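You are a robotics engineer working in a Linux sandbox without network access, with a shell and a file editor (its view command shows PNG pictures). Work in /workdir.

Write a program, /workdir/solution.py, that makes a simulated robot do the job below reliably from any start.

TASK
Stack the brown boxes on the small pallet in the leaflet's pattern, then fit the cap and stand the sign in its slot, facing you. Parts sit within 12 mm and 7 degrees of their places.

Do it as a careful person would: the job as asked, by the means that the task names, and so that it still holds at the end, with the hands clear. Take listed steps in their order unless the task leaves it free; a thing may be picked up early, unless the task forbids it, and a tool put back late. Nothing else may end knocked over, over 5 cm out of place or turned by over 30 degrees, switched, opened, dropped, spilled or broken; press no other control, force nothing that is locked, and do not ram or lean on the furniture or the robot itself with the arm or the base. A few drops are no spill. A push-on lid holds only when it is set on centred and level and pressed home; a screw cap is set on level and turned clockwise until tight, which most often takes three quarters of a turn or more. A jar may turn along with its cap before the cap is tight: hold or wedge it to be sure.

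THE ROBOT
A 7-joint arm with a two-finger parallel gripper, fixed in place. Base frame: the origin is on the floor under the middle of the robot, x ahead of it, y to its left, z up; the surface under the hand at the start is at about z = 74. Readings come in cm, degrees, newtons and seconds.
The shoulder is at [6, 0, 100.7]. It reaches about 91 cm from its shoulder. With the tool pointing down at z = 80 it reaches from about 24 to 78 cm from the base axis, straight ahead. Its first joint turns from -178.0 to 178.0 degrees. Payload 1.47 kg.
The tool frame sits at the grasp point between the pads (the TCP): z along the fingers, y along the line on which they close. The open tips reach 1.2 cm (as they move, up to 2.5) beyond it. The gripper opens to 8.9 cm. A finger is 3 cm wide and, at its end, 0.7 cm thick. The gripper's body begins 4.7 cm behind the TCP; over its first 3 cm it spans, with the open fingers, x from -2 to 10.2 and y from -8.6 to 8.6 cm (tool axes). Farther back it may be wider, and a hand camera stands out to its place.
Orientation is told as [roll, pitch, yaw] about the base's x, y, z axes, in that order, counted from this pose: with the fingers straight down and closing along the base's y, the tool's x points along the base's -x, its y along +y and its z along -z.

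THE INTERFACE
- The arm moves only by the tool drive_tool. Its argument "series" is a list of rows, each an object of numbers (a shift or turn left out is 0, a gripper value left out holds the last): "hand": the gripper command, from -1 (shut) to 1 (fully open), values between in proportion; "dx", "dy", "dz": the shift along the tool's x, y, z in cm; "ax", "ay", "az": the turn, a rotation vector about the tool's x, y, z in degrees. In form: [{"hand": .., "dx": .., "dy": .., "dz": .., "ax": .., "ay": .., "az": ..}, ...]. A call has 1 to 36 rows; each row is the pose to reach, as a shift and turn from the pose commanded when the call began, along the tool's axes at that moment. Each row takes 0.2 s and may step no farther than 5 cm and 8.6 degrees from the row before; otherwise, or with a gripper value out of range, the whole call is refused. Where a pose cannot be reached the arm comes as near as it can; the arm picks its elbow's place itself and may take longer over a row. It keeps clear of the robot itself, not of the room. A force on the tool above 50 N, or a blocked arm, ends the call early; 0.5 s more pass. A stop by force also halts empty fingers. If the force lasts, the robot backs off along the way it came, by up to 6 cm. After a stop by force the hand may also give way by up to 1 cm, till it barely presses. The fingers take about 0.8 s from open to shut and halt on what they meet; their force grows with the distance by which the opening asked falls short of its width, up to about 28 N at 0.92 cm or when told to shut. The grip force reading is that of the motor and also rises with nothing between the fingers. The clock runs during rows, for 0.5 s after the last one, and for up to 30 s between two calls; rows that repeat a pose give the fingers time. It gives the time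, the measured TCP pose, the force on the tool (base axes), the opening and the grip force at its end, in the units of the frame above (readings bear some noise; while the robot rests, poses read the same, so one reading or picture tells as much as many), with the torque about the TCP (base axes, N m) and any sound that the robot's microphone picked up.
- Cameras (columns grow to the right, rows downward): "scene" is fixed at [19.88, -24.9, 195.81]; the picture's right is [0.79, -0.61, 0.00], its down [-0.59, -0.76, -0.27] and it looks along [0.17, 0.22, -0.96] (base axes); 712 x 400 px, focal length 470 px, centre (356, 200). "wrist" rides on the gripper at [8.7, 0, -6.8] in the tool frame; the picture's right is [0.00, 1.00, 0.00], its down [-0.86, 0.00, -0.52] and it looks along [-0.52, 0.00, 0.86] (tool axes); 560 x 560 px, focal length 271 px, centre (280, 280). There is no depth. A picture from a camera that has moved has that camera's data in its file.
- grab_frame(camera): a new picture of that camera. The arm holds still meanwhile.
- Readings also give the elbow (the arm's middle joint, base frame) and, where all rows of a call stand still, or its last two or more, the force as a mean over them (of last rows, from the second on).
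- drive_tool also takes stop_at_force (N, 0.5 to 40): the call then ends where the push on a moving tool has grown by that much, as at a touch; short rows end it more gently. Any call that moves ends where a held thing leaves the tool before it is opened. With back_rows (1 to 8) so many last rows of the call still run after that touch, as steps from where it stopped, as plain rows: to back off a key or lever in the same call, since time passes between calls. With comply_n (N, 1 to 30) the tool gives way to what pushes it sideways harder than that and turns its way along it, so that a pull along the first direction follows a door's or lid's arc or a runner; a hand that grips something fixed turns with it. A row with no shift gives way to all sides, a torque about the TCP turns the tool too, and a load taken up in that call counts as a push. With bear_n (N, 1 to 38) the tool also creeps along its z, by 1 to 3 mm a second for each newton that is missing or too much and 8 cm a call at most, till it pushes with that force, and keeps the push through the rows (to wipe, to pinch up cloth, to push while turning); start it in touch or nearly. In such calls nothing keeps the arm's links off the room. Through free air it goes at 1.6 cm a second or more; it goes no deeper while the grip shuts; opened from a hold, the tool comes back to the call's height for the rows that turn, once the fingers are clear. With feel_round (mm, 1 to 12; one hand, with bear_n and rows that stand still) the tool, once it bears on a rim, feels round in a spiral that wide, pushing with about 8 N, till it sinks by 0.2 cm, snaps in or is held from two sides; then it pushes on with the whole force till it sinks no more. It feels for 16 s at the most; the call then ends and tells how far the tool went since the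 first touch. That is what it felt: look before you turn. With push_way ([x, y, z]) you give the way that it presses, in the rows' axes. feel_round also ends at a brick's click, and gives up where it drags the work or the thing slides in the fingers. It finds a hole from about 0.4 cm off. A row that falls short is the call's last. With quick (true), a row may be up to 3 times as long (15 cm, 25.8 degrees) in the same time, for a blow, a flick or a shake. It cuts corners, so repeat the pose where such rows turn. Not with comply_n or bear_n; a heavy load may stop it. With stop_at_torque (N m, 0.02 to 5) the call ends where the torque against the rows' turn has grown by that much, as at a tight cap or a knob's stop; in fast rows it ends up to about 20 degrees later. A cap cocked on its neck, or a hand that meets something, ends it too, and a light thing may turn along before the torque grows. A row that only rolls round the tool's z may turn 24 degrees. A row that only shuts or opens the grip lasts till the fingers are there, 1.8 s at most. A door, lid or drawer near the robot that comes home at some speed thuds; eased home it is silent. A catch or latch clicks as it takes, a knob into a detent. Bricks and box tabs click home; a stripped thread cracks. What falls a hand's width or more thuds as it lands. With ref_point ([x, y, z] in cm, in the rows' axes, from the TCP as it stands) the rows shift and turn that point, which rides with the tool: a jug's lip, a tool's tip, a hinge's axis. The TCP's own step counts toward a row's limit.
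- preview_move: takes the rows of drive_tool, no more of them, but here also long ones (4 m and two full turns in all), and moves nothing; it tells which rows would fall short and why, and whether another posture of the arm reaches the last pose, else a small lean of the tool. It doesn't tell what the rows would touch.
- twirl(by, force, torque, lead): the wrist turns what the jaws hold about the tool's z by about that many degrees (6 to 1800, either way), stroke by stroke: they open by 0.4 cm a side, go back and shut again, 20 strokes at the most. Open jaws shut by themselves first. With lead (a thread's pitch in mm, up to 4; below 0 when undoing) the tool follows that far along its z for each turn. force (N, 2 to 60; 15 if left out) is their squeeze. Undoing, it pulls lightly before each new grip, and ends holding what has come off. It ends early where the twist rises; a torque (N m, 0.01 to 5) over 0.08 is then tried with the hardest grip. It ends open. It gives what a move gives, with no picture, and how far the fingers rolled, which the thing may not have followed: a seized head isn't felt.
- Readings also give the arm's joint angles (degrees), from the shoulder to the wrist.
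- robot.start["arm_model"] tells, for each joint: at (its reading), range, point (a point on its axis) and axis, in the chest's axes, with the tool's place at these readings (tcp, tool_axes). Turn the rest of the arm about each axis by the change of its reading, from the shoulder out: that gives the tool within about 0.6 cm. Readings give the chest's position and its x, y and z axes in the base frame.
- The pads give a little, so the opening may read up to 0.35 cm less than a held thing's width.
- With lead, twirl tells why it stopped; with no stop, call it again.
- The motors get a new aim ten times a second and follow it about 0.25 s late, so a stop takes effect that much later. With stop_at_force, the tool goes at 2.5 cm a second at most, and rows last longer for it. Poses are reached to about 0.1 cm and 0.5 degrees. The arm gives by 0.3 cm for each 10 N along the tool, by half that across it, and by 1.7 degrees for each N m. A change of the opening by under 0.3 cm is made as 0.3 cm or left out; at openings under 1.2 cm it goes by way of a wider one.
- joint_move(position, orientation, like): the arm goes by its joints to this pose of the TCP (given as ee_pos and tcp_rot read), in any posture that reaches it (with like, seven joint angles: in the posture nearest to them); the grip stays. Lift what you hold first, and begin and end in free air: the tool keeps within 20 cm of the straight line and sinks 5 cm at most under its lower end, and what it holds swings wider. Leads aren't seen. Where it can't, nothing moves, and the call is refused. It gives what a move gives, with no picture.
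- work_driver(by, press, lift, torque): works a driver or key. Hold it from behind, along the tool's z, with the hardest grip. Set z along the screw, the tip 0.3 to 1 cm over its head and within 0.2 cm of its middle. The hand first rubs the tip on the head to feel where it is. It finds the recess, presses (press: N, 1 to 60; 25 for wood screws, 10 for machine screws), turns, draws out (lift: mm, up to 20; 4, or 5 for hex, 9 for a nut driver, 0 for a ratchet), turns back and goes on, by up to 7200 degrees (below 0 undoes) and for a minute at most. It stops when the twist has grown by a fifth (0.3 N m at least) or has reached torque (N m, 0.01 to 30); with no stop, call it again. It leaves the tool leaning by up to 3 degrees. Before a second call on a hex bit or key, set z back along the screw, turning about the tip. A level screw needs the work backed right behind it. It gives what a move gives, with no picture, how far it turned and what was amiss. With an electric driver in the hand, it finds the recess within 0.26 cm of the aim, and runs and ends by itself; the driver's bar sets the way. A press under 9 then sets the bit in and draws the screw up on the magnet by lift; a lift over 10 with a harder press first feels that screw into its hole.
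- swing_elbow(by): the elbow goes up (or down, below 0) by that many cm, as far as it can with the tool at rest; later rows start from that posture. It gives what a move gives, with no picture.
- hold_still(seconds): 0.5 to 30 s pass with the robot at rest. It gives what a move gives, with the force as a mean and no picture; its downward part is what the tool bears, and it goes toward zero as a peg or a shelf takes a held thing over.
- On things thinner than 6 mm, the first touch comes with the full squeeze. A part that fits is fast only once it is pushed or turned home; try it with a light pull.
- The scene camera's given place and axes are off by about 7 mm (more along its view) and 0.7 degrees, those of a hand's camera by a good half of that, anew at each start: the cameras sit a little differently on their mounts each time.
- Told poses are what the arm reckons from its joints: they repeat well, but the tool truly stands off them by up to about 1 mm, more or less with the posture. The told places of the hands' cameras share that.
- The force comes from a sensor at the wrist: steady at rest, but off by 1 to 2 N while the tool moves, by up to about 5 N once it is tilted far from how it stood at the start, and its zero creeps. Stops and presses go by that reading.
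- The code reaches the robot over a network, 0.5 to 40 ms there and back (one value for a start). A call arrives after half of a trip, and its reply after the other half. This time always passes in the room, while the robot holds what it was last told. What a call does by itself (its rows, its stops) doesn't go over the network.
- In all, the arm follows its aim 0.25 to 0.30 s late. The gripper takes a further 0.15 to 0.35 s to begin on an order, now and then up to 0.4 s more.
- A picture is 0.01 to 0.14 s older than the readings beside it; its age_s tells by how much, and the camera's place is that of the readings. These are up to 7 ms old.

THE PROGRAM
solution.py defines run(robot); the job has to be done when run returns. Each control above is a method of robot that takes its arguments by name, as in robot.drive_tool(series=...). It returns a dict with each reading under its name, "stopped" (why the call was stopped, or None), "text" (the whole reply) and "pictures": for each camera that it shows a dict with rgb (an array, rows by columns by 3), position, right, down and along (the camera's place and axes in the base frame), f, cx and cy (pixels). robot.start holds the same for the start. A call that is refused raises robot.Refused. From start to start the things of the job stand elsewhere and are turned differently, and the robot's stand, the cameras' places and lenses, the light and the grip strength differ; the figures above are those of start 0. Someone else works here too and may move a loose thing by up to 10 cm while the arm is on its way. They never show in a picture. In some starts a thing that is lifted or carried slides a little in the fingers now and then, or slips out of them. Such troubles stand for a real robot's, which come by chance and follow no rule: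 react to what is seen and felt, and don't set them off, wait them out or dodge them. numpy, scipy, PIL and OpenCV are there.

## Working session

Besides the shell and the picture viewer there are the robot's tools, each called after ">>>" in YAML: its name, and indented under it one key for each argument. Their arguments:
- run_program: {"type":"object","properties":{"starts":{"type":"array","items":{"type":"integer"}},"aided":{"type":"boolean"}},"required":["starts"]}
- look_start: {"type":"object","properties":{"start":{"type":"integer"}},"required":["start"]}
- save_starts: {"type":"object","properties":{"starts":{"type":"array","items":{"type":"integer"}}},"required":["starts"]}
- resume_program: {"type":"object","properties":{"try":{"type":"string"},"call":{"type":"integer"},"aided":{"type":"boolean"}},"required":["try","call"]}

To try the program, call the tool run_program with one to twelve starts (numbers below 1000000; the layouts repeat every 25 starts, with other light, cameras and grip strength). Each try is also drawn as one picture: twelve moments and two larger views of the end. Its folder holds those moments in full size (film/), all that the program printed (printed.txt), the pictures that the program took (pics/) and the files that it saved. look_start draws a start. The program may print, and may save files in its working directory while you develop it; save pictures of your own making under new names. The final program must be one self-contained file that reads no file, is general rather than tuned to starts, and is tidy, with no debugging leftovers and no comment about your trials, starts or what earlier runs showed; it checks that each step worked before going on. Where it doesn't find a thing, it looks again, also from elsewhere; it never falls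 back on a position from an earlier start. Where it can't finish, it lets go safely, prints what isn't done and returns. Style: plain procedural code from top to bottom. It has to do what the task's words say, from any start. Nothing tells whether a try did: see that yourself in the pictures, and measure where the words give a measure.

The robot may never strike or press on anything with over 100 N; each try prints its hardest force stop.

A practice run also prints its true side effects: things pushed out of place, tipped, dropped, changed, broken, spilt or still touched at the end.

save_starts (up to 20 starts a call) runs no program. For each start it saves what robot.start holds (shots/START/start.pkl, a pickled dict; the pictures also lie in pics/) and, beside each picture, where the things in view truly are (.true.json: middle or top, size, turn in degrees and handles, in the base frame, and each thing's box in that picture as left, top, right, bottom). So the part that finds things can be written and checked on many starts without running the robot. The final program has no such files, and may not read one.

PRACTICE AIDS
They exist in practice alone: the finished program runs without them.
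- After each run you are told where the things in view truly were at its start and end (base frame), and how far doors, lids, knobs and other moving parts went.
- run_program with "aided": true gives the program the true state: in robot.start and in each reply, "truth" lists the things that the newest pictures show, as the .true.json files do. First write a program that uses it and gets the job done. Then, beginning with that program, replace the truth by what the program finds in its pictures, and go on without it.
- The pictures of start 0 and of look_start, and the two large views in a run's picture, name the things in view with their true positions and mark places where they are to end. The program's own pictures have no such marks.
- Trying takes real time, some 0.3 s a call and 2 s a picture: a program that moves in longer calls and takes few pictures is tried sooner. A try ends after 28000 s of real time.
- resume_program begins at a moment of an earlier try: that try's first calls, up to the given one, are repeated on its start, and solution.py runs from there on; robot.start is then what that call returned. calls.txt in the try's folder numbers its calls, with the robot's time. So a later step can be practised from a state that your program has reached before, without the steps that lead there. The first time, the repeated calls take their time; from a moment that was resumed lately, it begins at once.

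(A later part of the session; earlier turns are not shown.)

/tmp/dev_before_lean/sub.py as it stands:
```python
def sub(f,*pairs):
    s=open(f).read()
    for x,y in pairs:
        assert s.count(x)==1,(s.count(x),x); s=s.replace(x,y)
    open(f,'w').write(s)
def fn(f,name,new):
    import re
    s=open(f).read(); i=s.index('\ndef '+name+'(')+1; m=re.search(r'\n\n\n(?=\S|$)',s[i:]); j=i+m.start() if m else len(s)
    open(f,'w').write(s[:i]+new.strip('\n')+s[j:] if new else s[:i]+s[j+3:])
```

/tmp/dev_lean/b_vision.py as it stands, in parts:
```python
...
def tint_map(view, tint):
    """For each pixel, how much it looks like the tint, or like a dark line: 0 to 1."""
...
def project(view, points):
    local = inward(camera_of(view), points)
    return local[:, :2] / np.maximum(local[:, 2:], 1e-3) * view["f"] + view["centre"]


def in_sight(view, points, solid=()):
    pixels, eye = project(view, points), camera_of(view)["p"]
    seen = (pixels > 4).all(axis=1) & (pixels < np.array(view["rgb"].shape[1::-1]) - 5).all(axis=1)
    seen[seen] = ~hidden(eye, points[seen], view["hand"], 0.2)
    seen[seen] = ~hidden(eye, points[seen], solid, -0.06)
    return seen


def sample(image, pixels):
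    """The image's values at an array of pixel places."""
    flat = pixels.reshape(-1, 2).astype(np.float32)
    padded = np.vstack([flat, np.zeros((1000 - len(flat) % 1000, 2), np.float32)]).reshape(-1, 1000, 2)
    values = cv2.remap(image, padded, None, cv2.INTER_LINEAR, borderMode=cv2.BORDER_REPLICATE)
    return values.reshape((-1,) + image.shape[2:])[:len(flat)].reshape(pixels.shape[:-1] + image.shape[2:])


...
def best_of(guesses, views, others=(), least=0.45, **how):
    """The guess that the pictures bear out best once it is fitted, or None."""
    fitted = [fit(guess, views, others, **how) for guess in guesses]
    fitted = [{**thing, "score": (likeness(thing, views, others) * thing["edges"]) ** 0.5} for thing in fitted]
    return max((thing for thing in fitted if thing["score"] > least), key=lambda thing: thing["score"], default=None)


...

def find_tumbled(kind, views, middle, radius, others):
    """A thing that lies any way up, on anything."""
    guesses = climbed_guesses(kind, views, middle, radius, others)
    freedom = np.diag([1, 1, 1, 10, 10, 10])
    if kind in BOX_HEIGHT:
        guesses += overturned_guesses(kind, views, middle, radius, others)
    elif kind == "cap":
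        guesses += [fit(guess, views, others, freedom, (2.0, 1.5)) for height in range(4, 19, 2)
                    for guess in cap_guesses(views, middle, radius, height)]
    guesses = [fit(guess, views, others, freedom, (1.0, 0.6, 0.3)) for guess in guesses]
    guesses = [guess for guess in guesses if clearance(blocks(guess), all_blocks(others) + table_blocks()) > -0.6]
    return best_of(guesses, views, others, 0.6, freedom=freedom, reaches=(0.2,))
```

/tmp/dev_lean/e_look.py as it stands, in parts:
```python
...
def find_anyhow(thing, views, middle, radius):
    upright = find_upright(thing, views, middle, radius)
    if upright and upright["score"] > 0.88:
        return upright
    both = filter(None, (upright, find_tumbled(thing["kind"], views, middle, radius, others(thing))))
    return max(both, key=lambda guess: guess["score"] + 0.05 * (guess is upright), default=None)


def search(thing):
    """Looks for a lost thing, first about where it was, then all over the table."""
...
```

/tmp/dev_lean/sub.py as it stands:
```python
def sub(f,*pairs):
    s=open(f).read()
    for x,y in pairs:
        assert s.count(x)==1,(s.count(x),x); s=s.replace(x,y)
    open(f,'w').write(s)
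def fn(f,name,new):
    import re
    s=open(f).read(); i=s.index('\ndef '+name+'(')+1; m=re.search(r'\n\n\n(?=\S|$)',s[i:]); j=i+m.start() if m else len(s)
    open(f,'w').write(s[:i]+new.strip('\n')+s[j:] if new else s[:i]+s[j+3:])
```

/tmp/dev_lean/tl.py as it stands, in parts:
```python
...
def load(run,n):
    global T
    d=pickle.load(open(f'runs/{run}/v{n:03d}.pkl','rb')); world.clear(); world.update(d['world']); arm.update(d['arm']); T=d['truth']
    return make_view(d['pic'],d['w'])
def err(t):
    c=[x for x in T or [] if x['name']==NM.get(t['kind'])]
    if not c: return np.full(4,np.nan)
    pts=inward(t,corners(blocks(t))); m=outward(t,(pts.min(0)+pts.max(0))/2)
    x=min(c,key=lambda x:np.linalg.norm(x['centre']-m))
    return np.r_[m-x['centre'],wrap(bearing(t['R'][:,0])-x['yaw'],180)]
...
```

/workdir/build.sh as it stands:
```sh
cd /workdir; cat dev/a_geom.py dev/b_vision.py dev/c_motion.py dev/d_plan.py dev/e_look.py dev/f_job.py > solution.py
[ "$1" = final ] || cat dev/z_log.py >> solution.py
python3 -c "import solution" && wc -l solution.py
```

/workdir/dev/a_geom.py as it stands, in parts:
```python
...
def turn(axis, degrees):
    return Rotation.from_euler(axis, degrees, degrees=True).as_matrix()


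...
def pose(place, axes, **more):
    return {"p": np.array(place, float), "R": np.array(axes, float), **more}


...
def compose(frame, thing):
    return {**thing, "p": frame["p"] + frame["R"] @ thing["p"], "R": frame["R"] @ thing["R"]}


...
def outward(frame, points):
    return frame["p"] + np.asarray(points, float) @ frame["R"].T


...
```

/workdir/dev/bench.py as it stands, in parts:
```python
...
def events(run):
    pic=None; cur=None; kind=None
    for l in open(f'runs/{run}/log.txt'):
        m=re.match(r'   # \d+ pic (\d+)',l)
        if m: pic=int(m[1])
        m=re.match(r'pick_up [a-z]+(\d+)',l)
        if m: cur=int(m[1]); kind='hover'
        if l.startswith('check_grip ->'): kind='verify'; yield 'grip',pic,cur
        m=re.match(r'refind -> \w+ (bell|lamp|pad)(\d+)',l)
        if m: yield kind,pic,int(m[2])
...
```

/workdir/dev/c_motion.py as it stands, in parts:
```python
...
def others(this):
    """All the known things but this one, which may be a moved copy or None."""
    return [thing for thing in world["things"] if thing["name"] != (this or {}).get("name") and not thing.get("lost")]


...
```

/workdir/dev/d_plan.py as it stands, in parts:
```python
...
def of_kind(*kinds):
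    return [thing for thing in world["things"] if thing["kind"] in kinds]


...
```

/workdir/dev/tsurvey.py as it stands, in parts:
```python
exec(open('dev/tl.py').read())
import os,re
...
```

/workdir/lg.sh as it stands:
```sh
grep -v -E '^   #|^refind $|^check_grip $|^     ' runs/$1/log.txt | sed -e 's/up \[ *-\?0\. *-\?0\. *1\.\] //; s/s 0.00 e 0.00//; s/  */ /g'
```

```bash
cd /workdir && sh lg.sh 031_start402 | cut -c1-150 | head -12; cat > t.py <<'E'
exec(open('dev/tl.py').read())
import re
cases=[('027_start5',1),('026_start11',1),('025_start13',1)]
for s in (402,406,410,416,419,422,423):
    L=open(f'runs/030_start{s}/log.txt').read(); cases.append((f'030_start{s}',int(re.search(r'pic (\d+)',L[L.index('DROP'):])[1])))
def tabness(sign,views):
    pts=outward(sign,[(x,0,z) for x in (-2,-1,0,1,2) for z in (-6.7,-7.5)])
    return round(float(np.concatenate([sample(tint_map(v,'brown'),project(v,pts))[in_sight(v,pts)] for v in views]).mean()),2)
for run,n0 in cases:
    vs=[load(run,n) for n in range(n0,n0+4)]
    sign=of_kind('sign')[0]; oth=others(sign)
    f=find_anyhow(sign,vs,np.r_[sign['p'][:2],78],24)
    if not f: print(run,None); continue
    g=best_of([compose(f,pose((0,0,-6),turn('y',180),kind='sign'))],vs,oth,0,freedom=np.diag([1,1,1,10,10,10]),reaches=(.3,.2))
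    print(run,err(f),round(f['score'],2),round(g['score'],2),tabness(f,vs),tabness(g,vs),f['p'],f['R'][2])
E
python3 t.py
```

```text
search sign14 [ 56.19 -42.01 103.9 ] 27.0 up [-0.02 -0. 1. ] s 0.87 e 0.97
search -> sign14 [ 49.73 -45.87 80.49] 141.8 up [1. 0.06 0.03] s 0.77 e 0.66 ERR [-1.52 -1.24 -0.13] -8 tilt 90
pick_up sign14 [ 49.73 -45.87 80.49] 141.8 up [1. 0.06 0.03] s 0.77 e 0.66 grip [ 0.72 0. -1.27] [ 72.72 -52.1 11.78 0. ] open 2.4
refind -> False sign14 [ 49.73 -45.87 80.49] 141.8 up [1. 0.06 0.03] s 0.77 e 0.66 moved [0. 0. 0.] miss 0.00 ERR [-1.52 -1.24 -0.13] -8 tilt 90
TROUBLE the sign is not where it was
search sign14 [ 49.73 -45.87 80.49] 141.8 up [1. 0.06 0.03] s 0.77 e 0.66
search -> sign14 [ 44.05 -48.18 80.41] -138.7 up [ 1. 0. -0.] s 0.69 e 0.72 ERR [ 0.24 -0.11 -0.08] 71 tilt 90
pick_up sign14 [ 44.05 -48.18 80.41] -138.7 up [ 1. 0. -0.] s 0.69 e 0.72 grip [ 5.23 0. -2.28] [ 72.18 33.47 -10.71 0. ] open 2.4
refind -> True sign14 [ 44.1 -48.25 80.41] -133.7 up [ 1. 0. -0.] s 0.86 e 0.88 moved [ 0.05 -0.06 0. ] miss 0.64 ERR [ 0.14 0.15 -0.08] 76 tilt 90
refind -> True cap1 [ 50.13 -15.13 89.8 ] 89.9 s 0.97 e 1.00 moved [-0.04 -0.24 0. ] miss 0.25 ERR [ 0.03 -0.03 0.02] -0 tilt 0
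slot_in sign [ 50.13 -15.13 98.05] 89.9 
refind -> True sign14 [ 49.96 -15.25 98.05] 90.6 s 0.89 e 0.83 moved [-0.17 -0.12 0. ] miss 0.27 ERR [-0.14 0.15 -0.05] 1 tilt 3
027_start5 [ 0.12  0.02 -0.03 -0.21] 1.0 0.99 0.96 0.0 [ 62.21 -28.22  74.15] [ 0.    0.98 -0.18]
026_start11 [ 0.16  0.03  0.01 -0.15] 0.97 0.95 0.97 0.0 [66.51 12.47 74.24] [ 0.   -1.    0.01]
025_start13 [-0.02  0.15 -0.06 -0.11] 0.96 0.95 0.95 0.0 [ 66.46 -13.18  74.18] [-0.    1.    0.01]
030_start402 [ -1.84  -0.95  -0.06 -63.78] 0.66 0.66 0.03 0.81 [ 49.33 -45.42  80.47] [ 1.   -0.01  0.01]
030_start406 [-0.06  0.12  0.05 -0.4 ] 0.93 0.9 0.73 0.61 [ 53.73 -18.8   82.25] [-0.    0.01  1.  ]
030_start410 [ 0.17 -0.04 -0.03 -0.47] 0.96 0.96 0.97 0.0 [76.16  9.59 77.47] [ 0.06 -0.92  0.39]
030_start416 [-0.03  0.03  0.03 -0.37] 0.98 0.94 0.71 0.32 [ 54.55  38.41 100.33] [-0.    0.01  1.  ]
030_start419 [-0.1  -0.04 -0.1  -0.18] 0.94 0.95 0.82 0.4 [ 32.6  -42.54  98.  ] [0. 0. 1.]
030_start422 [-0.04  0.08  0.02  0.38] 0.91 0.87 0.76 0.39 [ 60.06 -35.84  82.22] [-0.  0.  1.]
030_start423 [ 0.08  0.02 -0.1  -0.12] 0.93 0.95 0.84 0.4 [58.18 -6.98 98.  ] [0. 0. 1.]
```

```bash
cd /workdir && python3 - <<'E'
import sys; sys.path.insert(0,'dev')
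from sub import *
sub('dev/b_vision.py',
('''def find_tumbled(''','''def with_tab_found(sign, views):
    """The sign, or the same plate the other way up where the cardboard tab shows on that side."""
    ways = [sign, {**sign, **compose(sign, pose((0, 0, -6), turn("y", 180)))}]
    tabs = [outward(way, list(product(range(-2, 3), (0,), (-6.7, -7.5)))) for way in ways]
    this, other = (sum(sample(tint_map(view, "brown"), project(view, tab)) @ in_sight(view, tab) for view in views)
                   for tab in tabs)
    return ways[1] if other > 1.5 * this else sign


def find_tumbled('''),
('''    return best_of(guesses, views, others, 0.6, freedom=freedom, reaches=(0.2,))
''','''    found = best_of(guesses, views, others, 0.6, freedom=freedom, reaches=(0.2,))
    return with_tab_found(found, views) if found and kind == "sign" else found
'''))
E
python3 t.py | cut -c1-90; sh build.sh final; awk 'length>120' solution.py | wc -l; python3 -m pyflakes solution.py 2>&1 | head -5; python3 - <<'E'
import re
s=open('/workdir/solution.py').read()
for n in re.findall(r'^def (\w+)|^([A-Z_]+) =',s,re.M):
    n=n[0] or n[1]
    if len(re.findall(r'\b'+n+r'\b',s))<2: print('unused',n)
print([l for l in s.splitlines() if re.search(r'truth|open\(|pickle|trial|debug',l)])
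E
rm -rf /tmp/dev_good5; cp -r dev /tmp/dev_good5
```

```text
027_start5 [ 0.12  0.02 -0.03 -0.21] 1.0 0.99 0.96 0.0 [ 62.21 -28.22  74.15] [ 0.    0.98
026_start11 [ 0.16  0.03  0.01 -0.15] 0.97 0.95 0.97 0.0 [66.51 12.47 74.24] [ 0.   -1.   
025_start13 [-0.02  0.15 -0.06 -0.11] 0.96 0.95 0.95 0.0 [ 66.46 -13.18  74.18] [-0.    1.
030_start402 [  0.08   0.14  -0.04 -63.78] 0.66 0.66 0.88 0.03 [ 44.11 -48.39  80.43] [-1.
030_start406 [-0.06  0.12  0.05 -0.4 ] 0.93 0.9 0.73 0.61 [ 53.73 -18.8   82.25] [-0.    0
030_start410 [ 0.17 -0.04 -0.03 -0.47] 0.96 0.96 0.97 0.0 [76.16  9.59 77.47] [ 0.06 -0.92
030_start416 [-0.03  0.03  0.03 -0.37] 0.98 0.94 0.71 0.32 [ 54.55  38.41 100.33] [-0.    
030_start419 [-0.1  -0.04 -0.1  -0.18] 0.94 0.95 0.82 0.4 [ 32.6  -42.54  98.  ] [0. 0. 1.
030_start422 [-0.04  0.08  0.02  0.38] 0.91 0.87 0.76 0.39 [ 60.06 -35.84  82.22] [-0.  0.
030_start423 [ 0.08  0.02 -0.1  -0.12] 0.93 0.95 0.84 0.4 [58.18 -6.98 98.  ] [0. 0. 1.]
1623 solution.py
0
python3.13: No module named pyflakes
unused run
[]
```

>>> run_program:
  starts: [500,502,505,506,510,511,513,501,507,509,514,516]

```text
start 500: the program ran to its end; ended at 562 s after 290 calls; force stops 0; side effects: none; picture: runs/032_start500/film.png
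truly, at the start (base frame, cm): bell box middle [73.0, 3.3, 76.6], turned -149.0 degrees; bell box middle [53.4, 46.3, 76.6], turned -176.0 degrees; bell box middle [35.2, -33.1, 76.6], turned 7.0 degrees; bell box middle [34.6, 41.4, 76.6], turned -104.0 degrees; lamp box middle [32.0, 6.0, 76.1], turned -112.0 degrees; lamp box middle [37.1, 30.6, 76.1], turned -3.0 degrees; lamp box middle [32.8, -18.9, 76.1], turned 145.0 degrees; lamp box middle [55.9, -55.4, 76.1], turned -28.0 degrees; pad box middle [38.9, 18.5, 75.6], turned -23.0 degrees; pad box middle [66.7, 18.2, 75.6], turned -16.0 degrees; pad box middle [57.0, 33.7, 75.6], turned 141.0 degrees; pad box middle [40.6, -45.8, 75.6], turned 100.0 degrees; pallet cap middle [54.7, -26.1, 76.3], turned -89.0 degrees; header sign middle [54.0, -45.5, 78.5], turned 0.0 degrees; small pallet middle [50.0, -5.0, 75.5], turned -90.0 degrees; leaflet middle [80.3, -30.1, 87.3], turned -104.0 degrees
truly, at the end (base frame, cm): bell box middle [44.4, -7.7, 79.6], turned -90.0 degrees; bell box middle [47.5, 0.6, 79.6], turned 180.0 degrees; lamp box middle [44.5, -2.5, 84.3], turned 90.0 degrees; lamp box middle [47.5, -10.7, 84.3], turned 180.0 degrees; pallet cap middle [50.2, -5.0, 89.7], turned -90.0 degrees; header sign middle [50.2, -4.9, 94.0], turned -90.0 degrees; small pallet middle [50.0, -5.0, 75.5], turned -90.0 degrees
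Done.

start 502: the program ran to its end; ended at 571 s after 300 calls; force stops 0; side effects: none; picture: runs/032_start502/film.png
truly, at the start (base frame, cm): bell box middle [37.2, 3.2, 76.6], turned 11.0 degrees; bell box middle [50.9, 20.0, 76.6], turned -177.0 degrees; bell box middle [31.4, -31.1, 76.6], turned 60.0 degrees; bell box middle [35.3, 37.0, 76.6], turned 68.0 degrees; lamp box middle [65.8, 4.3, 76.1], turned -177.0 degrees; lamp box middle [36.5, 22.6, 76.1], turned -102.0 degrees; lamp box middle [32.9, -8.7, 76.1], turned -90.0 degrees; lamp box middle [41.3, -65.1, 76.1], turned -168.0 degrees; pad box middle [34.3, 11.0, 75.6], turned 3.0 degrees; pad box middle [50.8, 4.3, 75.6], turned 20.0 degrees; pad box middle [63.3, 25.5, 75.6], turned 105.0 degrees; pad box middle [35.8, -45.9, 75.6], turned -28.0 degrees; pallet cap middle [53.1, -41.8, 76.3], turned -95.0 degrees; header sign middle [54.0, -55.5, 78.5], turned 0.0 degrees
truly, at the end (base frame, cm): bell box middle [44.4, -17.6, 79.6], turned -90.0 degrees; bell box middle [52.7, -20.6, 79.6], turned -180.0 degrees; bell box middle [47.5, -9.4, 79.6], turned 180.0 degrees; lamp box middle [47.5, -20.6, 84.3], turned -180.0 degrees; lamp box middle [44.5, -12.4, 84.3], turned -90.0 degrees; pallet cap middle [50.0, -15.0, 89.7], turned -90.0 degrees; header sign middle [50.0, -14.9, 94.0], turned -90.0 degrees; small pallet middle [50.0, -15.0, 75.5], turned -90.0 degrees
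Done.

start 505: the program ran to its end; ended at 598 s after 313 calls; force stops 0; side effects: none; picture: runs/032_start505/film.png
truly, at the start (base frame, cm): bell box middle [32.1, -12.1, 76.6], turned -59.0 degrees; bell box middle [55.6, 25.7, 76.6], turned 8.0 degrees; bell box middle [39.6, -33.6, 76.6], turned 12.0 degrees; bell box middle [36.6, 34.1, 76.6], turned -151.0 degrees; lamp box middle [44.2, 5.0, 76.1], turned -3.0 degrees; lamp box middle [62.0, 8.2, 76.1], turned -13.0 degrees; lamp box middle [31.5, 5.9, 76.1], turned 133.0 degrees; lamp box middle [36.8, -60.3, 76.1], turned 0.0 degrees; pad box middle [39.9, 19.7, 75.6], turned 40.0 degrees; pad box middle [52.1, 42.4, 75.6], turned 158.0 degrees; pad box middle [50.1, 33.4, 75.6], turned 5.0 degrees; pad box middle [35.1, -47.0, 75.6], turned 30.0 degrees; pallet cap middle [57.7, -39.5, 76.3], turned 86.0 degrees; header sign middle [54.0, -50.5, 78.5], turned 0.0 degrees; small pallet middle [50.0, -10.0, 75.5], turned -90.0 degrees
truly, at the end (base frame, cm): bell box middle [44.5, -12.7, 79.6], turned -90.0 degrees; bell box middle [52.7, -15.7, 79.6], turned 0.0 degrees; bell box middle [47.5, -4.5, 79.6], turned -180.0 degrees; lamp box middle [47.6, -15.7, 84.3], turned 0.0 degrees; lamp box middle [55.7, -12.7, 84.3], turned -90.0 degrees; lamp box middle [44.5, -7.3, 84.3], turned -90.0 degrees; pallet cap middle [50.0, -10.1, 89.7], turned 90.0 degrees; header sign middle [50.0, -10.1, 94.0], turned -90.0 degrees; small pallet middle [50.0, -10.0, 75.5], turned -90.0 degrees
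Trouble: the bell is not where it was
Done.

start 506: the program ran to its end; ended at 602 s after 313 calls; force stops 0; side effects: none; picture: runs/032_start506/film.png
truly, at the start (base frame, cm): bell box middle [44.4, 20.8, 76.6], turned 180.0 degrees; bell box middle [43.6, 48.6, 76.6], turned 3.0 degrees; bell box middle [40.5, -29.5, 76.6], turned 9.0 degrees; bell box middle [45.2, 31.8, 76.6], turned 17.0 degrees; lamp box middle [60.9, 10.5, 76.1], turned -21.0 degrees; lamp box middle [31.4, 32.6, 76.1], turned 13.0 degrees; lamp box middle [33.8, -21.4, 76.1], turned -9.0 degrees; lamp box middle [37.6, -54.3, 76.1], turned 50.0 degrees; pad box middle [35.0, 10.3, 75.6], turned 104.0 degrees; pad box middle [61.7, 26.6, 75.6], turned -56.0 degrees; pad box middle [70.9, 40.1, 75.6], turned -13.0 degrees; pad box middle [32.4, -40.7, 75.6], turned -68.0 degrees; pallet cap middle [57.3, -30.8, 76.3], turned -175.0 degrees; header sign middle [54.0, -45.5, 78.5], turned 0.0 degrees; small pallet middle [50.0, -5.0, 75.5], turned -90.0 degrees
truly, at the end (base frame, cm): bell box middle [44.4, -7.7, 79.6], turned 90.0 degrees; bell box middle [47.5, 0.5, 79.6], turned 0.0 degrees; pallet cap middle [50.0, -5.1, 89.7], turned 90.0 degrees; header sign middle [50.0, -5.1, 94.0], turned -90.0 degrees; small pallet middle [50.0, -5.0, 75.5], turned -90.0 degrees
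Trouble: the bell is not where it was
Done.

start 510: the program ran to its end; ended at 779 s after 364 calls; force stops 0; side effects: none; picture: runs/032_start510/film.png
truly, at the start (base frame, cm): bell box middle [30.2, 23.0, 76.6], turned -53.0 degrees; bell box middle [19.3, 61.5, 76.6], turned 38.0 degrees; bell box middle [50.4, 7.6, 76.6], turned 45.0 degrees; bell box middle [31.5, 68.3, 76.6], turned 102.0 degrees; lamp box middle [18.4, 42.2, 76.1], turned 109.0 degrees; lamp box middle [7.0, 54.9, 76.1], turned 31.0 degrees; lamp box middle [40.6, 10.6, 76.1], turned 80.0 degrees; lamp box middle [63.5, -2.9, 76.1], turned -54.0 degrees; pad box middle [-4.4, 62.0, 75.6], turned 101.0 degrees; pad box middle [34.3, 48.8, 75.6], turned 61.0 degrees; pad box middle [15.8, 72.5, 75.6], turned 9.0 degrees; pad box middle [86.0, 6.1, 75.6], turned -155.0 degrees; pallet cap middle [65.8, 23.6, 76.3], turned -41.0 degrees; header sign middle [73.9, 9.6, 78.5], turned 45.0 degrees; small pallet middle [42.4, 35.4, 75.5], turned -45.0 degrees
truly, at the end (base frame, cm): bell box middle [44.5, 41.2, 79.6], turned 135.0 degrees; bell box middle [36.7, 37.5, 79.6], turned 45.0 degrees; lamp box middle [36.6, 33.2, 84.3], turned 135.0 degrees; lamp box middle [40.3, 41.2, 84.3], turned 45.0 degrees; pallet cap middle [42.3, 35.5, 89.7], turned 135.0 degrees; header sign middle [41.7, 52.0, 75.9], turned -20.0 degrees; small pallet middle [42.4, 35.4, 75.5], turned -45.0 degrees
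Trouble: the lamp is not where it was
Trouble: the sign slipped out of the fingers
Trouble: the sign slipped out of the fingers
Trouble: the fingers did not get hold of the sign
Trouble: there is no way to get at the sign
Trouble: there is no way to get at the sign
Trouble: there is no way to get at the sign
Trouble: there is no way to get at the sign
Trouble: there is no way to get at the sign
Not done: standing the sign

start 511: the program ran to its end; ended at 563 s after 292 calls; force stops 0; side effects: none; picture: runs/032_start511/film.png
truly, at the start (base frame, cm): bell box middle [30.6, 37.1, 76.6], turned 42.0 degrees; bell box middle [-0.3, 54.7, 76.6], turned 32.0 degrees; bell box middle [57.8, -0.8, 76.6], turned 39.0 degrees; bell box middle [20.3, 49.3, 76.6], turned -125.0 degrees; lamp box middle [43.5, 57.7, 76.1], turned 101.0 degrees; lamp box middle [16.7, 35.5, 76.1], turned -32.0 degrees; lamp box middle [52.1, 4.6, 76.1], turned 54.0 degrees; lamp box middle [81.3, -10.4, 76.1], turned -17.0 degrees; pad box middle [33.6, 17.8, 75.6], turned -64.0 degrees; pad box middle [12.5, 65.5, 75.6], turned 25.0 degrees; pad box middle [28.8, 68.3, 75.6], turned 45.0 degrees; pad box middle [66.8, -9.1, 75.6], turned 41.0 degrees; pallet cap middle [69.6, 13.5, 76.3], turned 31.0 degrees; header sign middle [81.0, 2.5, 78.5], turned 45.0 degrees; small pallet middle [49.5, 28.3, 75.5], turned -45.0 degrees
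truly, at the end (base frame, cm): bell box middle [47.3, 22.5, 79.6], turned -45.0 degrees; bell box middle [51.6, 34.1, 79.6], turned -45.0 degrees; bell box middle [43.7, 30.5, 79.6], turned -135.0 degrees; lamp box middle [43.8, 26.1, 84.3], turned 135.0 degrees; lamp box middle [47.4, 34.2, 84.3], turned 45.0 degrees; pallet cap middle [49.5, 28.3, 89.7], turned -45.0 degrees; header sign middle [49.4, 28.3, 94.0], turned -45.0 degrees; small pallet middle [49.5, 28.3, 75.5], turned -45.0 degrees
Done.

start 513: the program ran to its end; ended at 562 s after 291 calls; force stops 0; side effects: none; picture: runs/032_start513/film.png
truly, at the start (base frame, cm): bell box middle [45.3, 22.6, 76.6], turned -161.0 degrees; bell box middle [67.2, 42.8, 76.6], turned 180.0 degrees; bell box middle [41.3, -19.5, 76.6], turned 9.0 degrees; bell box middle [46.7, 57.8, 76.6], turned 159.0 degrees; lamp box middle [38.2, 6.4, 76.1], turned -79.0 degrees; lamp box middle [41.9, 40.3, 76.1], turned 4.0 degrees; lamp box middle [41.1, -10.4, 76.1], turned -13.0 degrees; lamp box middle [44.6, -44.1, 76.1], turned -91.0 degrees; pad box middle [40.7, 31.1, 75.6], turned -1.0 degrees; pad box middle [70.3, 30.4, 75.6], turned 131.0 degrees; pad box middle [60.6, 54.4, 75.6], turned 67.0 degrees; pad box middle [38.9, -31.2, 75.6], turned -4.0 degrees; pallet cap middle [62.9, -20.8, 76.3], turned -82.0 degrees; header sign middle [59.0, -35.5, 78.5], turned 0.0 degrees
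truly, at the end (base frame, cm): bell box middle [52.5, 10.6, 79.6], turned -180.0 degrees; bell box middle [57.6, -0.6, 79.6], turned -180.0 degrees; bell box middle [49.5, 2.5, 79.6], turned 90.0 degrees; lamp box middle [49.4, 7.7, 84.3], turned 90.0 degrees; lamp box middle [60.7, 2.5, 84.3], turned 90.0 degrees; lamp box middle [52.5, -0.6, 84.3], turned 0.0 degrees; pallet cap middle [55.2, 5.1, 89.7], turned 91.0 degrees; header sign middle [55.2, 5.0, 94.0], turned -89.0 degrees; small pallet middle [55.0, 5.0, 75.5], turned -90.0 degrees
Done.

start 501: the program ran to its end; ended at 1168 s after 465 calls; force stops 0; side effects: none; picture: runs/032_start501/film.png
truly, at the start (base frame, cm): bell box middle [39.9, 19.1, 76.6], turned 154.0 degrees; bell box middle [32.7, 63.6, 76.6], turned 82.0 degrees; bell box middle [62.1, 0.4, 76.6], turned -135.0 degrees; bell box middle [2.0, 61.1, 76.6], turned 23.0 degrees; lamp box middle [26.9, 31.3, 76.1], turned -27.0 degrees; lamp box middle [13.7, 53.8, 76.1], turned -16.0 degrees; lamp box middle [51.4, 10.6, 76.1], turned 49.0 degrees; lamp box middle [73.9, -15.0, 76.1], turned 51.0 degrees; pad box middle [34.8, 42.4, 75.6], turned 28.0 degrees; pad box middle [59.7, 57.4, 75.6], turned 169.0 degrees; pad box middle [19.3, 68.2, 75.6], turned -166.0 degrees; pad box middle [92.8, 7.5, 75.6], turned 101.0 degrees; pallet cap middle [72.1, 21.6, 76.3], turned -138.0 degrees; header sign middle [81.0, 9.6, 78.5], turned 45.0 degrees
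truly, at the end (base frame, cm): bell box middle [47.4, 29.6, 79.6], turned 134.0 degrees; bell box middle [55.4, 33.4, 79.6], turned 45.0 degrees; bell box middle [43.7, 37.6, 79.6], turned -135.0 degrees; lamp box middle [43.8, 33.3, 84.3], turned -45.0 degrees; lamp box middle [55.3, 37.5, 84.3], turned 135.0 degrees; lamp box middle [51.7, 29.7, 84.3], turned 45.0 degrees; pad box middle [55.4, 33.3, 88.0], turned -135.0 degrees; pallet cap middle [49.5, 35.4, 89.7], turned 135.0 degrees; header sign middle [49.5, 35.5, 94.0], turned -45.0 degrees; small pallet middle [49.5, 35.4, 75.5], turned -45.0 degrees
Trouble: not all of the things were found
Trouble: the bell is not where it was
Done.

start 507: the program ran to its end; ended at 697 s after 355 calls; force stops 0; side effects: none; picture: runs/032_start507/film.png
truly, at the start (base frame, cm): bell box middle [23.0, 43.8, 76.6], turned -66.0 degrees; bell box middle [46.0, 69.2, 76.6], turned -37.0 degrees; bell box middle [47.8, 16.7, 76.6], turned 23.0 degrees; bell box middle [8.0, 69.3, 76.6], turned 143.0 degrees; lamp box middle [34.3, 52.0, 76.1], turned -154.0 degrees; lamp box middle [3.4, 58.6, 76.1], turned -163.0 degrees; lamp box middle [31.6, 27.7, 76.1], turned 116.0 degrees; lamp box middle [69.6, -2.7, 76.1], turned 116.0 degrees; pad box middle [26.7, 62.2, 75.6], turned -131.0 degrees; pad box middle [12.6, 49.2, 75.6], turned 48.0 degrees; pad box middle [26.0, 77.9, 75.6], turned -26.0 degrees; pad box middle [58.0, -3.4, 75.6], turned 138.0 degrees; pallet cap middle [66.6, 26.4, 76.3], turned -153.0 degrees; header sign middle [77.4, 13.1, 78.5], turned 45.0 degrees
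truly, at the end (base frame, cm): bell box middle [43.8, 33.1, 79.6], turned 135.0 degrees; bell box middle [40.1, 41.1, 79.6], turned 45.0 degrees; pallet cap middle [45.8, 38.9, 89.7], turned 135.0 degrees; header sign middle [45.8, 39.0, 94.0], turned -45.0 degrees; small pallet middle [46.0, 38.9, 75.5], turned -45.0 degrees
Trouble: the bell is not where it was
Done.

start 509: the program ran to its end; ended at 673 s after 350 calls; force stops 0; side effects: none; picture: runs/032_start509/film.png
truly, at the start (base frame, cm): bell box middle [37.3, 12.2, 76.6], turned -90.0 degrees; bell box middle [71.0, 42.5, 76.6], turned 143.0 degrees; bell box middle [44.8, -25.0, 76.6], turned 30.0 degrees; bell box middle [38.4, 56.2, 76.6], turned -48.0 degrees; lamp box middle [41.9, 41.6, 76.1], turned -44.0 degrees; lamp box middle [61.2, 59.6, 76.1], turned 35.0 degrees; lamp box middle [36.3, -8.1, 76.1], turned 51.0 degrees; lamp box middle [57.8, -46.9, 76.1], turned 2.0 degrees; pad box middle [42.6, 29.5, 75.6], turned -155.0 degrees; pad box middle [67.7, 29.9, 75.6], turned -23.0 degrees; pad box middle [56.8, 45.2, 75.6], turned -24.0 degrees; pad box middle [42.8, -45.1, 75.6], turned 78.0 degrees; pallet cap middle [62.1, -15.7, 76.3], turned 5.0 degrees; header sign middle [59.0, -35.5, 78.5], turned 0.0 degrees; small pallet middle [55.0, 5.0, 75.5], turned -90.0 degrees
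truly, at the end (base frame, cm): bell box middle [52.6, 10.6, 79.6], turned -180.0 degrees; bell box middle [49.5, 2.4, 79.6], turned 90.0 degrees; lamp box middle [49.5, 7.7, 84.3], turned 90.0 degrees; pallet cap middle [55.3, 5.1, 89.7], turned 90.0 degrees; header sign middle [55.3, 5.1, 94.0], turned -90.0 degrees; small pallet middle [55.0, 5.0, 75.5], turned -90.0 degrees
Trouble: the bell is not where it was
Done.

start 514: the program ran to its end; ended at 621 s after 313 calls; force stops 0; side effects: none; picture: runs/032_start514/film.png
truly, at the start (base frame, cm): bell box middle [38.6, 10.5, 76.6], turned -87.0 degrees; bell box middle [56.0, 25.6, 76.6], turned -98.0 degrees; bell box middle [33.0, -43.7, 76.6], turned 4.0 degrees; bell box middle [33.3, 36.3, 76.6], turned -163.0 degrees; lamp box middle [50.5, 7.5, 76.1], turned -9.0 degrees; lamp box middle [30.8, 6.4, 76.1], turned -83.0 degrees; lamp box middle [60.2, -50.0, 76.1], turned -180.0 degrees; lamp box middle [33.3, -66.1, 76.1], turned -105.0 degrees; pad box middle [32.9, -18.1, 75.6], turned -44.0 degrees; pad box middle [40.0, 24.9, 75.6], turned -36.0 degrees; pad box middle [55.7, 38.3, 75.6], turned -178.0 degrees; pad box middle [47.1, -63.7, 75.6], turned 133.0 degrees; pallet cap middle [54.8, -35.9, 76.3], turned -87.0 degrees; header sign middle [54.0, -55.5, 78.5], turned 0.0 degrees; small pallet middle [50.0, -15.0, 75.5], turned -90.0 degrees
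truly, at the end (base frame, cm): bell box middle [44.5, -17.7, 79.6], turned 90.0 degrees; bell box middle [47.5, -9.4, 79.6], turned -180.0 degrees; lamp box middle [47.5, -20.6, 84.3], turned 180.0 degrees; lamp box middle [44.4, -12.4, 84.3], turned -90.0 degrees; pallet cap middle [50.2, -15.1, 89.7], turned -90.0 degrees; header sign middle [50.3, -15.0, 94.0], turned -90.0 degrees; small pallet middle [50.0, -15.0, 75.5], turned -90.0 degrees
Done.

start 516: the program ran to its end; ended at 555 s after 289 calls; force stops 0; side effects: none; picture: runs/032_start516/film.png
truly, at the start (base frame, cm): bell box middle [33.7, 33.3, 76.6], turned -6.0 degrees; bell box middle [49.5, 75.2, 76.6], turned -147.0 degrees; bell box middle [61.7, 11.1, 76.6], turned 31.0 degrees; bell box middle [18.6, 53.8, 76.6], turned 20.0 degrees; lamp box middle [52.7, 61.4, 76.1], turned 37.0 degrees; lamp box middle [28.5, 76.1, 76.1], turned -136.0 degrees; lamp box middle [49.4, 17.9, 76.1], turned -164.0 degrees; lamp box middle [77.4, -0.9, 76.1], turned -50.0 degrees; pad box middle [24.1, 44.6, 75.6], turned 64.0 degrees; pad box middle [39.3, 61.6, 75.6], turned -114.0 degrees; pad box middle [12.0, 67.5, 75.6], turned 11.0 degrees; pad box middle [69.2, 5.1, 75.6], turned 43.0 degrees; pallet cap middle [70.2, 26.5, 76.3], turned 49.0 degrees; header sign middle [84.5, 13.1, 78.5], turned 45.0 degrees
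truly, at the end (base frame, cm): bell box middle [51.0, 33.1, 79.6], turned -45.0 degrees; bell box middle [47.3, 41.1, 79.6], turned 45.0 degrees; lamp box middle [47.3, 36.7, 84.3], turned 135.0 degrees; lamp box middle [55.1, 33.1, 84.3], turned 45.0 degrees; pallet cap middle [53.2, 38.8, 89.7], turned -45.0 degrees; header sign middle [53.2, 38.8, 94.0], turned -45.0 degrees; small pallet middle [53.0, 38.9, 75.5], turned -45.0 degrees
Done.
```

View /workdir/runs/032_start510/film.png

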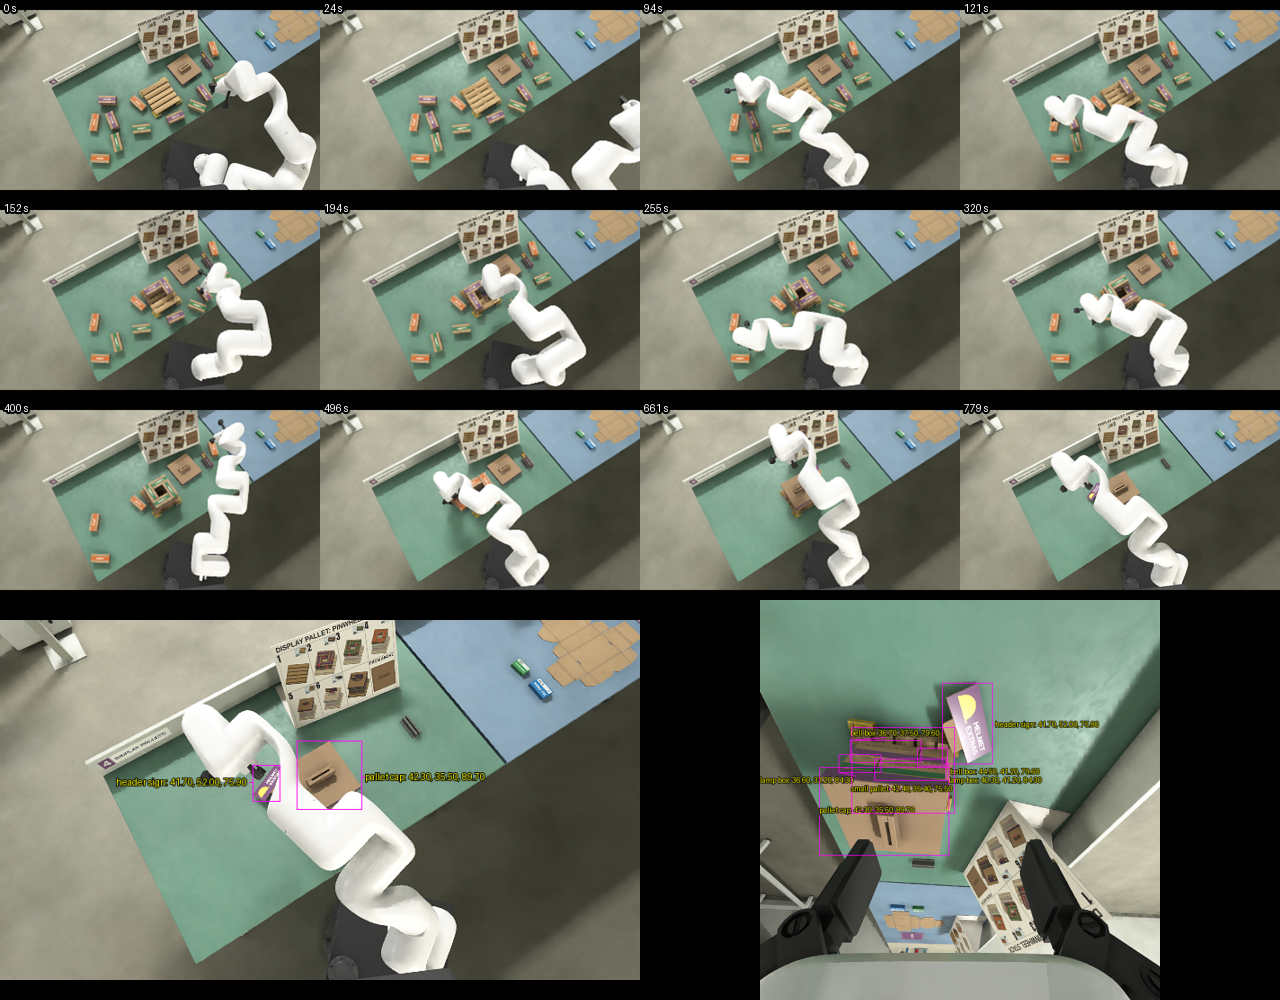

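```bash
cd /workdir && cp solution.py /tmp/sol_032.py; ls runs/032_start510; ls runs/032_start510/pics | tail -4; ls runs/032_start501/pics | head -6; cat runs/032_start501/pics/$(ls runs/032_start501/pics | grep json | sed -n 4p); sed -n '285,364p' runs/032_start510/calls.txt | cut -c1-150
```

```text
calls.txt
film
film.png
pics
printed.txt
solution.py
406_wrist.json
406_wrist.png
408_wrist.json
408_wrist.png
000_scene.json
000_scene.png
000_wrist.json
000_wrist.png
006_wrist.json
006_wrist.png
{"position": [40.96, 38.66, 121.9], "right": [0.7475, -0.6642, -0.0066], "down": [-0.664, -0.7475, 0.0175], "along": [-0.0165, -0.0087, -0.9998], "f": 271.0, "cx": 280.0, "cy": 280.0, "age_s": 0.038}285 560.1 s grab_frame
286 561.3 s drive_tool
287 565.9 s drive_tool
288 565.9 s grab_frame
289 568.9 s drive_tool
290 568.9 s grab_frame
291 571.6 s drive_tool
292 575.4 s drive_tool
293 576.7 s drive_tool
294 578.3 s drive_tool
295 582.0 s drive_tool
296 583.8 s drive_tool
297 587.0 s drive_tool
298 587.0 s grab_frame
299 591.6 s drive_tool
300 591.6 s grab_frame
301 594.2 s drive_tool
302 594.2 s grab_frame
303 599.8 s drive_tool
304 599.8 s grab_frame
305 608.2 s drive_tool
306 614.8 s drive_tool
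307 614.8 s grab_frame
308 621.0 s drive_tool
309 621.0 s grab_frame
310 625.7 s drive_tool
311 629.4 s drive_tool
312 630.6 s drive_tool
313 632.6 s drive_tool
314 635.0 s drive_tool
315 636.4 s drive_tool
316 639.8 s drive_tool
317 639.8 s grab_frame
318 644.4 s drive_tool
319 644.4 s grab_frame
320 647.0 s drive_tool
321 647.0 s grab_frame
322 652.6 s drive_tool
323 652.6 s grab_frame
324 660.9 s drive_tool
325 666.4 s drive_tool
326 668.2 s drive_tool
327 668.2 s grab_frame
328 674.6 s drive_tool
329 674.6 s grab_frame
330 679.4 s drive_tool
331 683.1 s drive_tool
332 684.5 s drive_tool
333 686.5 s drive_tool
334 690.9 s drive_tool
335 690.9 s grab_frame
336 692.4 s drive_tool
337 694.8 s drive_tool
338 695.7 s drive_tool
339 696.7 s drive_tool
340 697.7 s drive_tool
341 699.6 s drive_tool
342 701.0 s drive_tool
343 702.4 s drive_tool
344 702.4 s grab_frame
345 704.1 s drive_tool
346 706.7 s drive_tool
347 706.7 s grab_frame
348 712.7 s drive_tool
349 712.7 s grab_frame
350 720.1 s drive_tool
351 722.5 s drive_tool
352 723.7 s drive_tool
353 724.9 s drive_tool
354 726.0 s drive_tool
355 727.8 s drive_tool
356 735.0 s drive_tool
357 735.0 s grab_frame
358 739.6 s drive_tool
359 739.6 s grab_frame
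360 742.2 s drive_tool
361 742.2 s grab_frame
362 747.8 s drive_tool
363 747.8 s grab_frame
364 778.8 s drive_tool
```

```bash
cd /workdir && cat > t.py <<'E'
import cv2,glob,numpy as np
fs=sorted(glob.glob('runs/032_start510/pics/*_wrist.png'))[-22:]
print([f[-13:-10] for f in fs])
sel=[fs[i] for i in (0,3,6,9,12,13,14,15,16,17,19,20)]
ims=[cv2.resize(cv2.imread(f),(380,380)) for f in sel]
cv2.imwrite('pics/m.png',np.vstack([np.hstack(ims[i:i+4]) for i in (0,4,8)]))
E
python3 t.py; sh build.sh
```

```text
['328', '330', '339', '341', '343', '345', '348', '351', '359', '361', '363', '365', '370', '372', '378', '388', '391', '393', '402', '404', '406', '408']
1686 solution.py
```

View /workdir/pics/m.png

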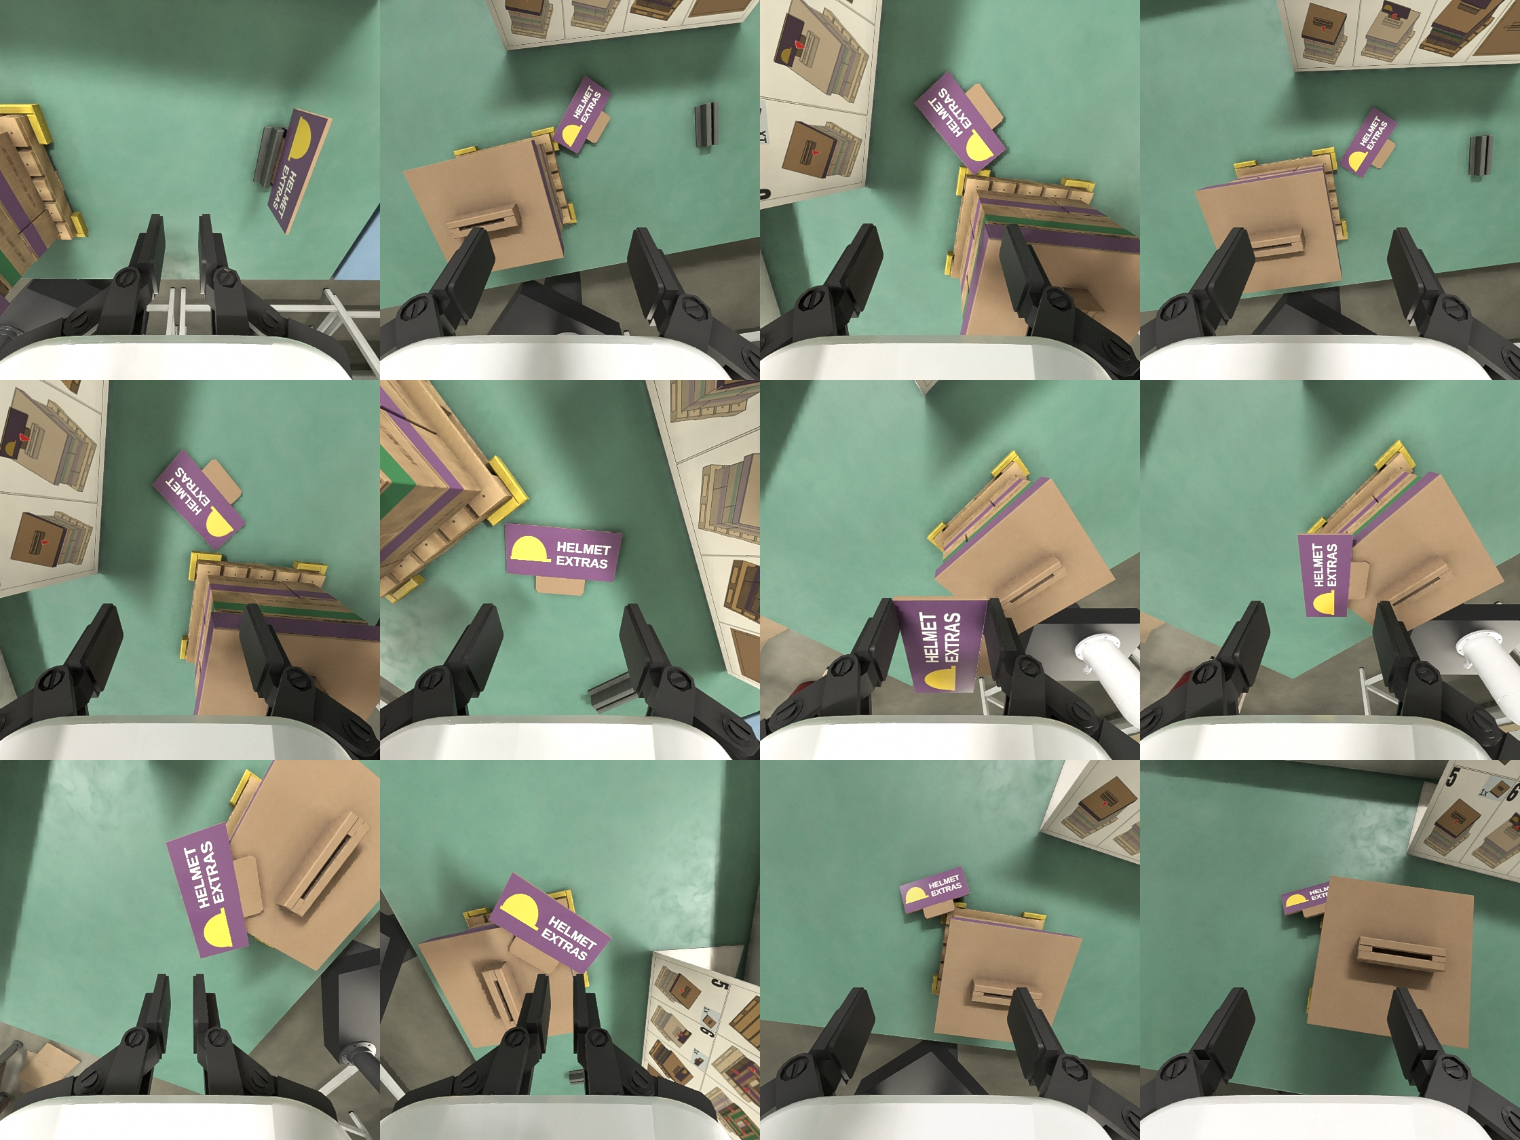

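>>> run_program:
  starts: [510,501]
  aided: true

```text
start 510: the program ran to its end; ended at 678 s after 342 calls; force stops 0; side effects: none; picture: runs/033_start510/film.png
truly, at the start (base frame, cm): bell box middle [30.2, 23.0, 76.6], turned -53.0 degrees; bell box middle [19.3, 61.5, 76.6], turned 38.0 degrees; bell box middle [50.4, 7.6, 76.6], turned 45.0 degrees; bell box middle [31.5, 68.3, 76.6], turned 102.0 degrees; lamp box middle [18.4, 42.2, 76.1], turned 109.0 degrees; lamp box middle [7.0, 54.9, 76.1], turned 31.0 degrees; lamp box middle [40.6, 10.6, 76.1], turned 80.0 degrees; lamp box middle [63.5, -2.9, 76.1], turned -54.0 degrees; pad box middle [-4.4, 62.0, 75.6], turned 101.0 degrees; pad box middle [34.3, 48.8, 75.6], turned 61.0 degrees; pad box middle [15.8, 72.5, 75.6], turned 9.0 degrees; pad box middle [86.0, 6.1, 75.6], turned -155.0 degrees; pallet cap middle [65.8, 23.6, 76.3], turned -41.0 degrees; header sign middle [73.9, 9.6, 78.5], turned 45.0 degrees; small pallet middle [42.4, 35.4, 75.5], turned -45.0 degrees
truly, at the end (base frame, cm): bell box middle [40.4, 29.6, 79.6], turned 135.0 degrees; bell box middle [44.5, 41.2, 79.6], turned 135.0 degrees; bell box middle [36.7, 37.5, 79.6], turned 45.0 degrees; lamp box middle [36.6, 33.3, 84.3], turned 135.0 degrees; pallet cap middle [42.5, 35.4, 89.7], turned 135.0 degrees; header sign middle [42.5, 35.5, 94.0], turned -45.0 degrees; small pallet middle [42.4, 35.4, 75.5], turned -45.0 degrees
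Trouble: the bell slipped out of the fingers
Trouble: the lamp is not where it was
Trouble: the pad slipped out of the fingers
Done.
calls 342 pics 92 cpu 57

start 501: the program ran to its end; ended at 1137 s after 454 calls; force stops 0; side effects: none; picture: runs/033_start501/film.png
truly, at the start (base frame, cm): bell box middle [39.9, 19.1, 76.6], turned 154.0 degrees; bell box middle [32.7, 63.6, 76.6], turned 82.0 degrees; bell box middle [62.1, 0.4, 76.6], turned -135.0 degrees; bell box middle [2.0, 61.1, 76.6], turned 23.0 degrees; lamp box middle [26.9, 31.3, 76.1], turned -27.0 degrees; lamp box middle [13.7, 53.8, 76.1], turned -16.0 degrees; lamp box middle [51.4, 10.6, 76.1], turned 49.0 degrees; lamp box middle [73.9, -15.0, 76.1], turned 51.0 degrees; pad box middle [34.8, 42.4, 75.6], turned 28.0 degrees; pad box middle [59.7, 57.4, 75.6], turned 169.0 degrees; pad box middle [19.3, 68.2, 75.6], turned -166.0 degrees; pad box middle [92.8, 7.5, 75.6], turned 101.0 degrees; pallet cap middle [72.1, 21.6, 76.3], turned -138.0 degrees; header sign middle [81.0, 9.6, 78.5], turned 45.0 degrees
truly, at the end (base frame, cm): bell box middle [47.5, 29.6, 79.6], turned 135.0 degrees; bell box middle [55.4, 33.3, 79.6], turned 45.0 degrees; bell box middle [43.8, 37.6, 79.6], turned -135.0 degrees; lamp box middle [43.7, 33.2, 84.3], turned -45.0 degrees; lamp box middle [55.4, 37.5, 84.3], turned 135.0 degrees; lamp box middle [51.7, 29.7, 84.3], turned 45.0 degrees; pad box middle [55.4, 33.2, 88.0], turned -135.0 degrees; pallet cap middle [49.7, 35.4, 89.7], turned 135.0 degrees; header sign middle [49.6, 35.5, 94.0], turned -45.0 degrees; small pallet middle [49.5, 35.4, 75.5], turned -45.0 degrees
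Trouble: not all of the things were found
Done.
calls 454 pics 136 cpu 278
```

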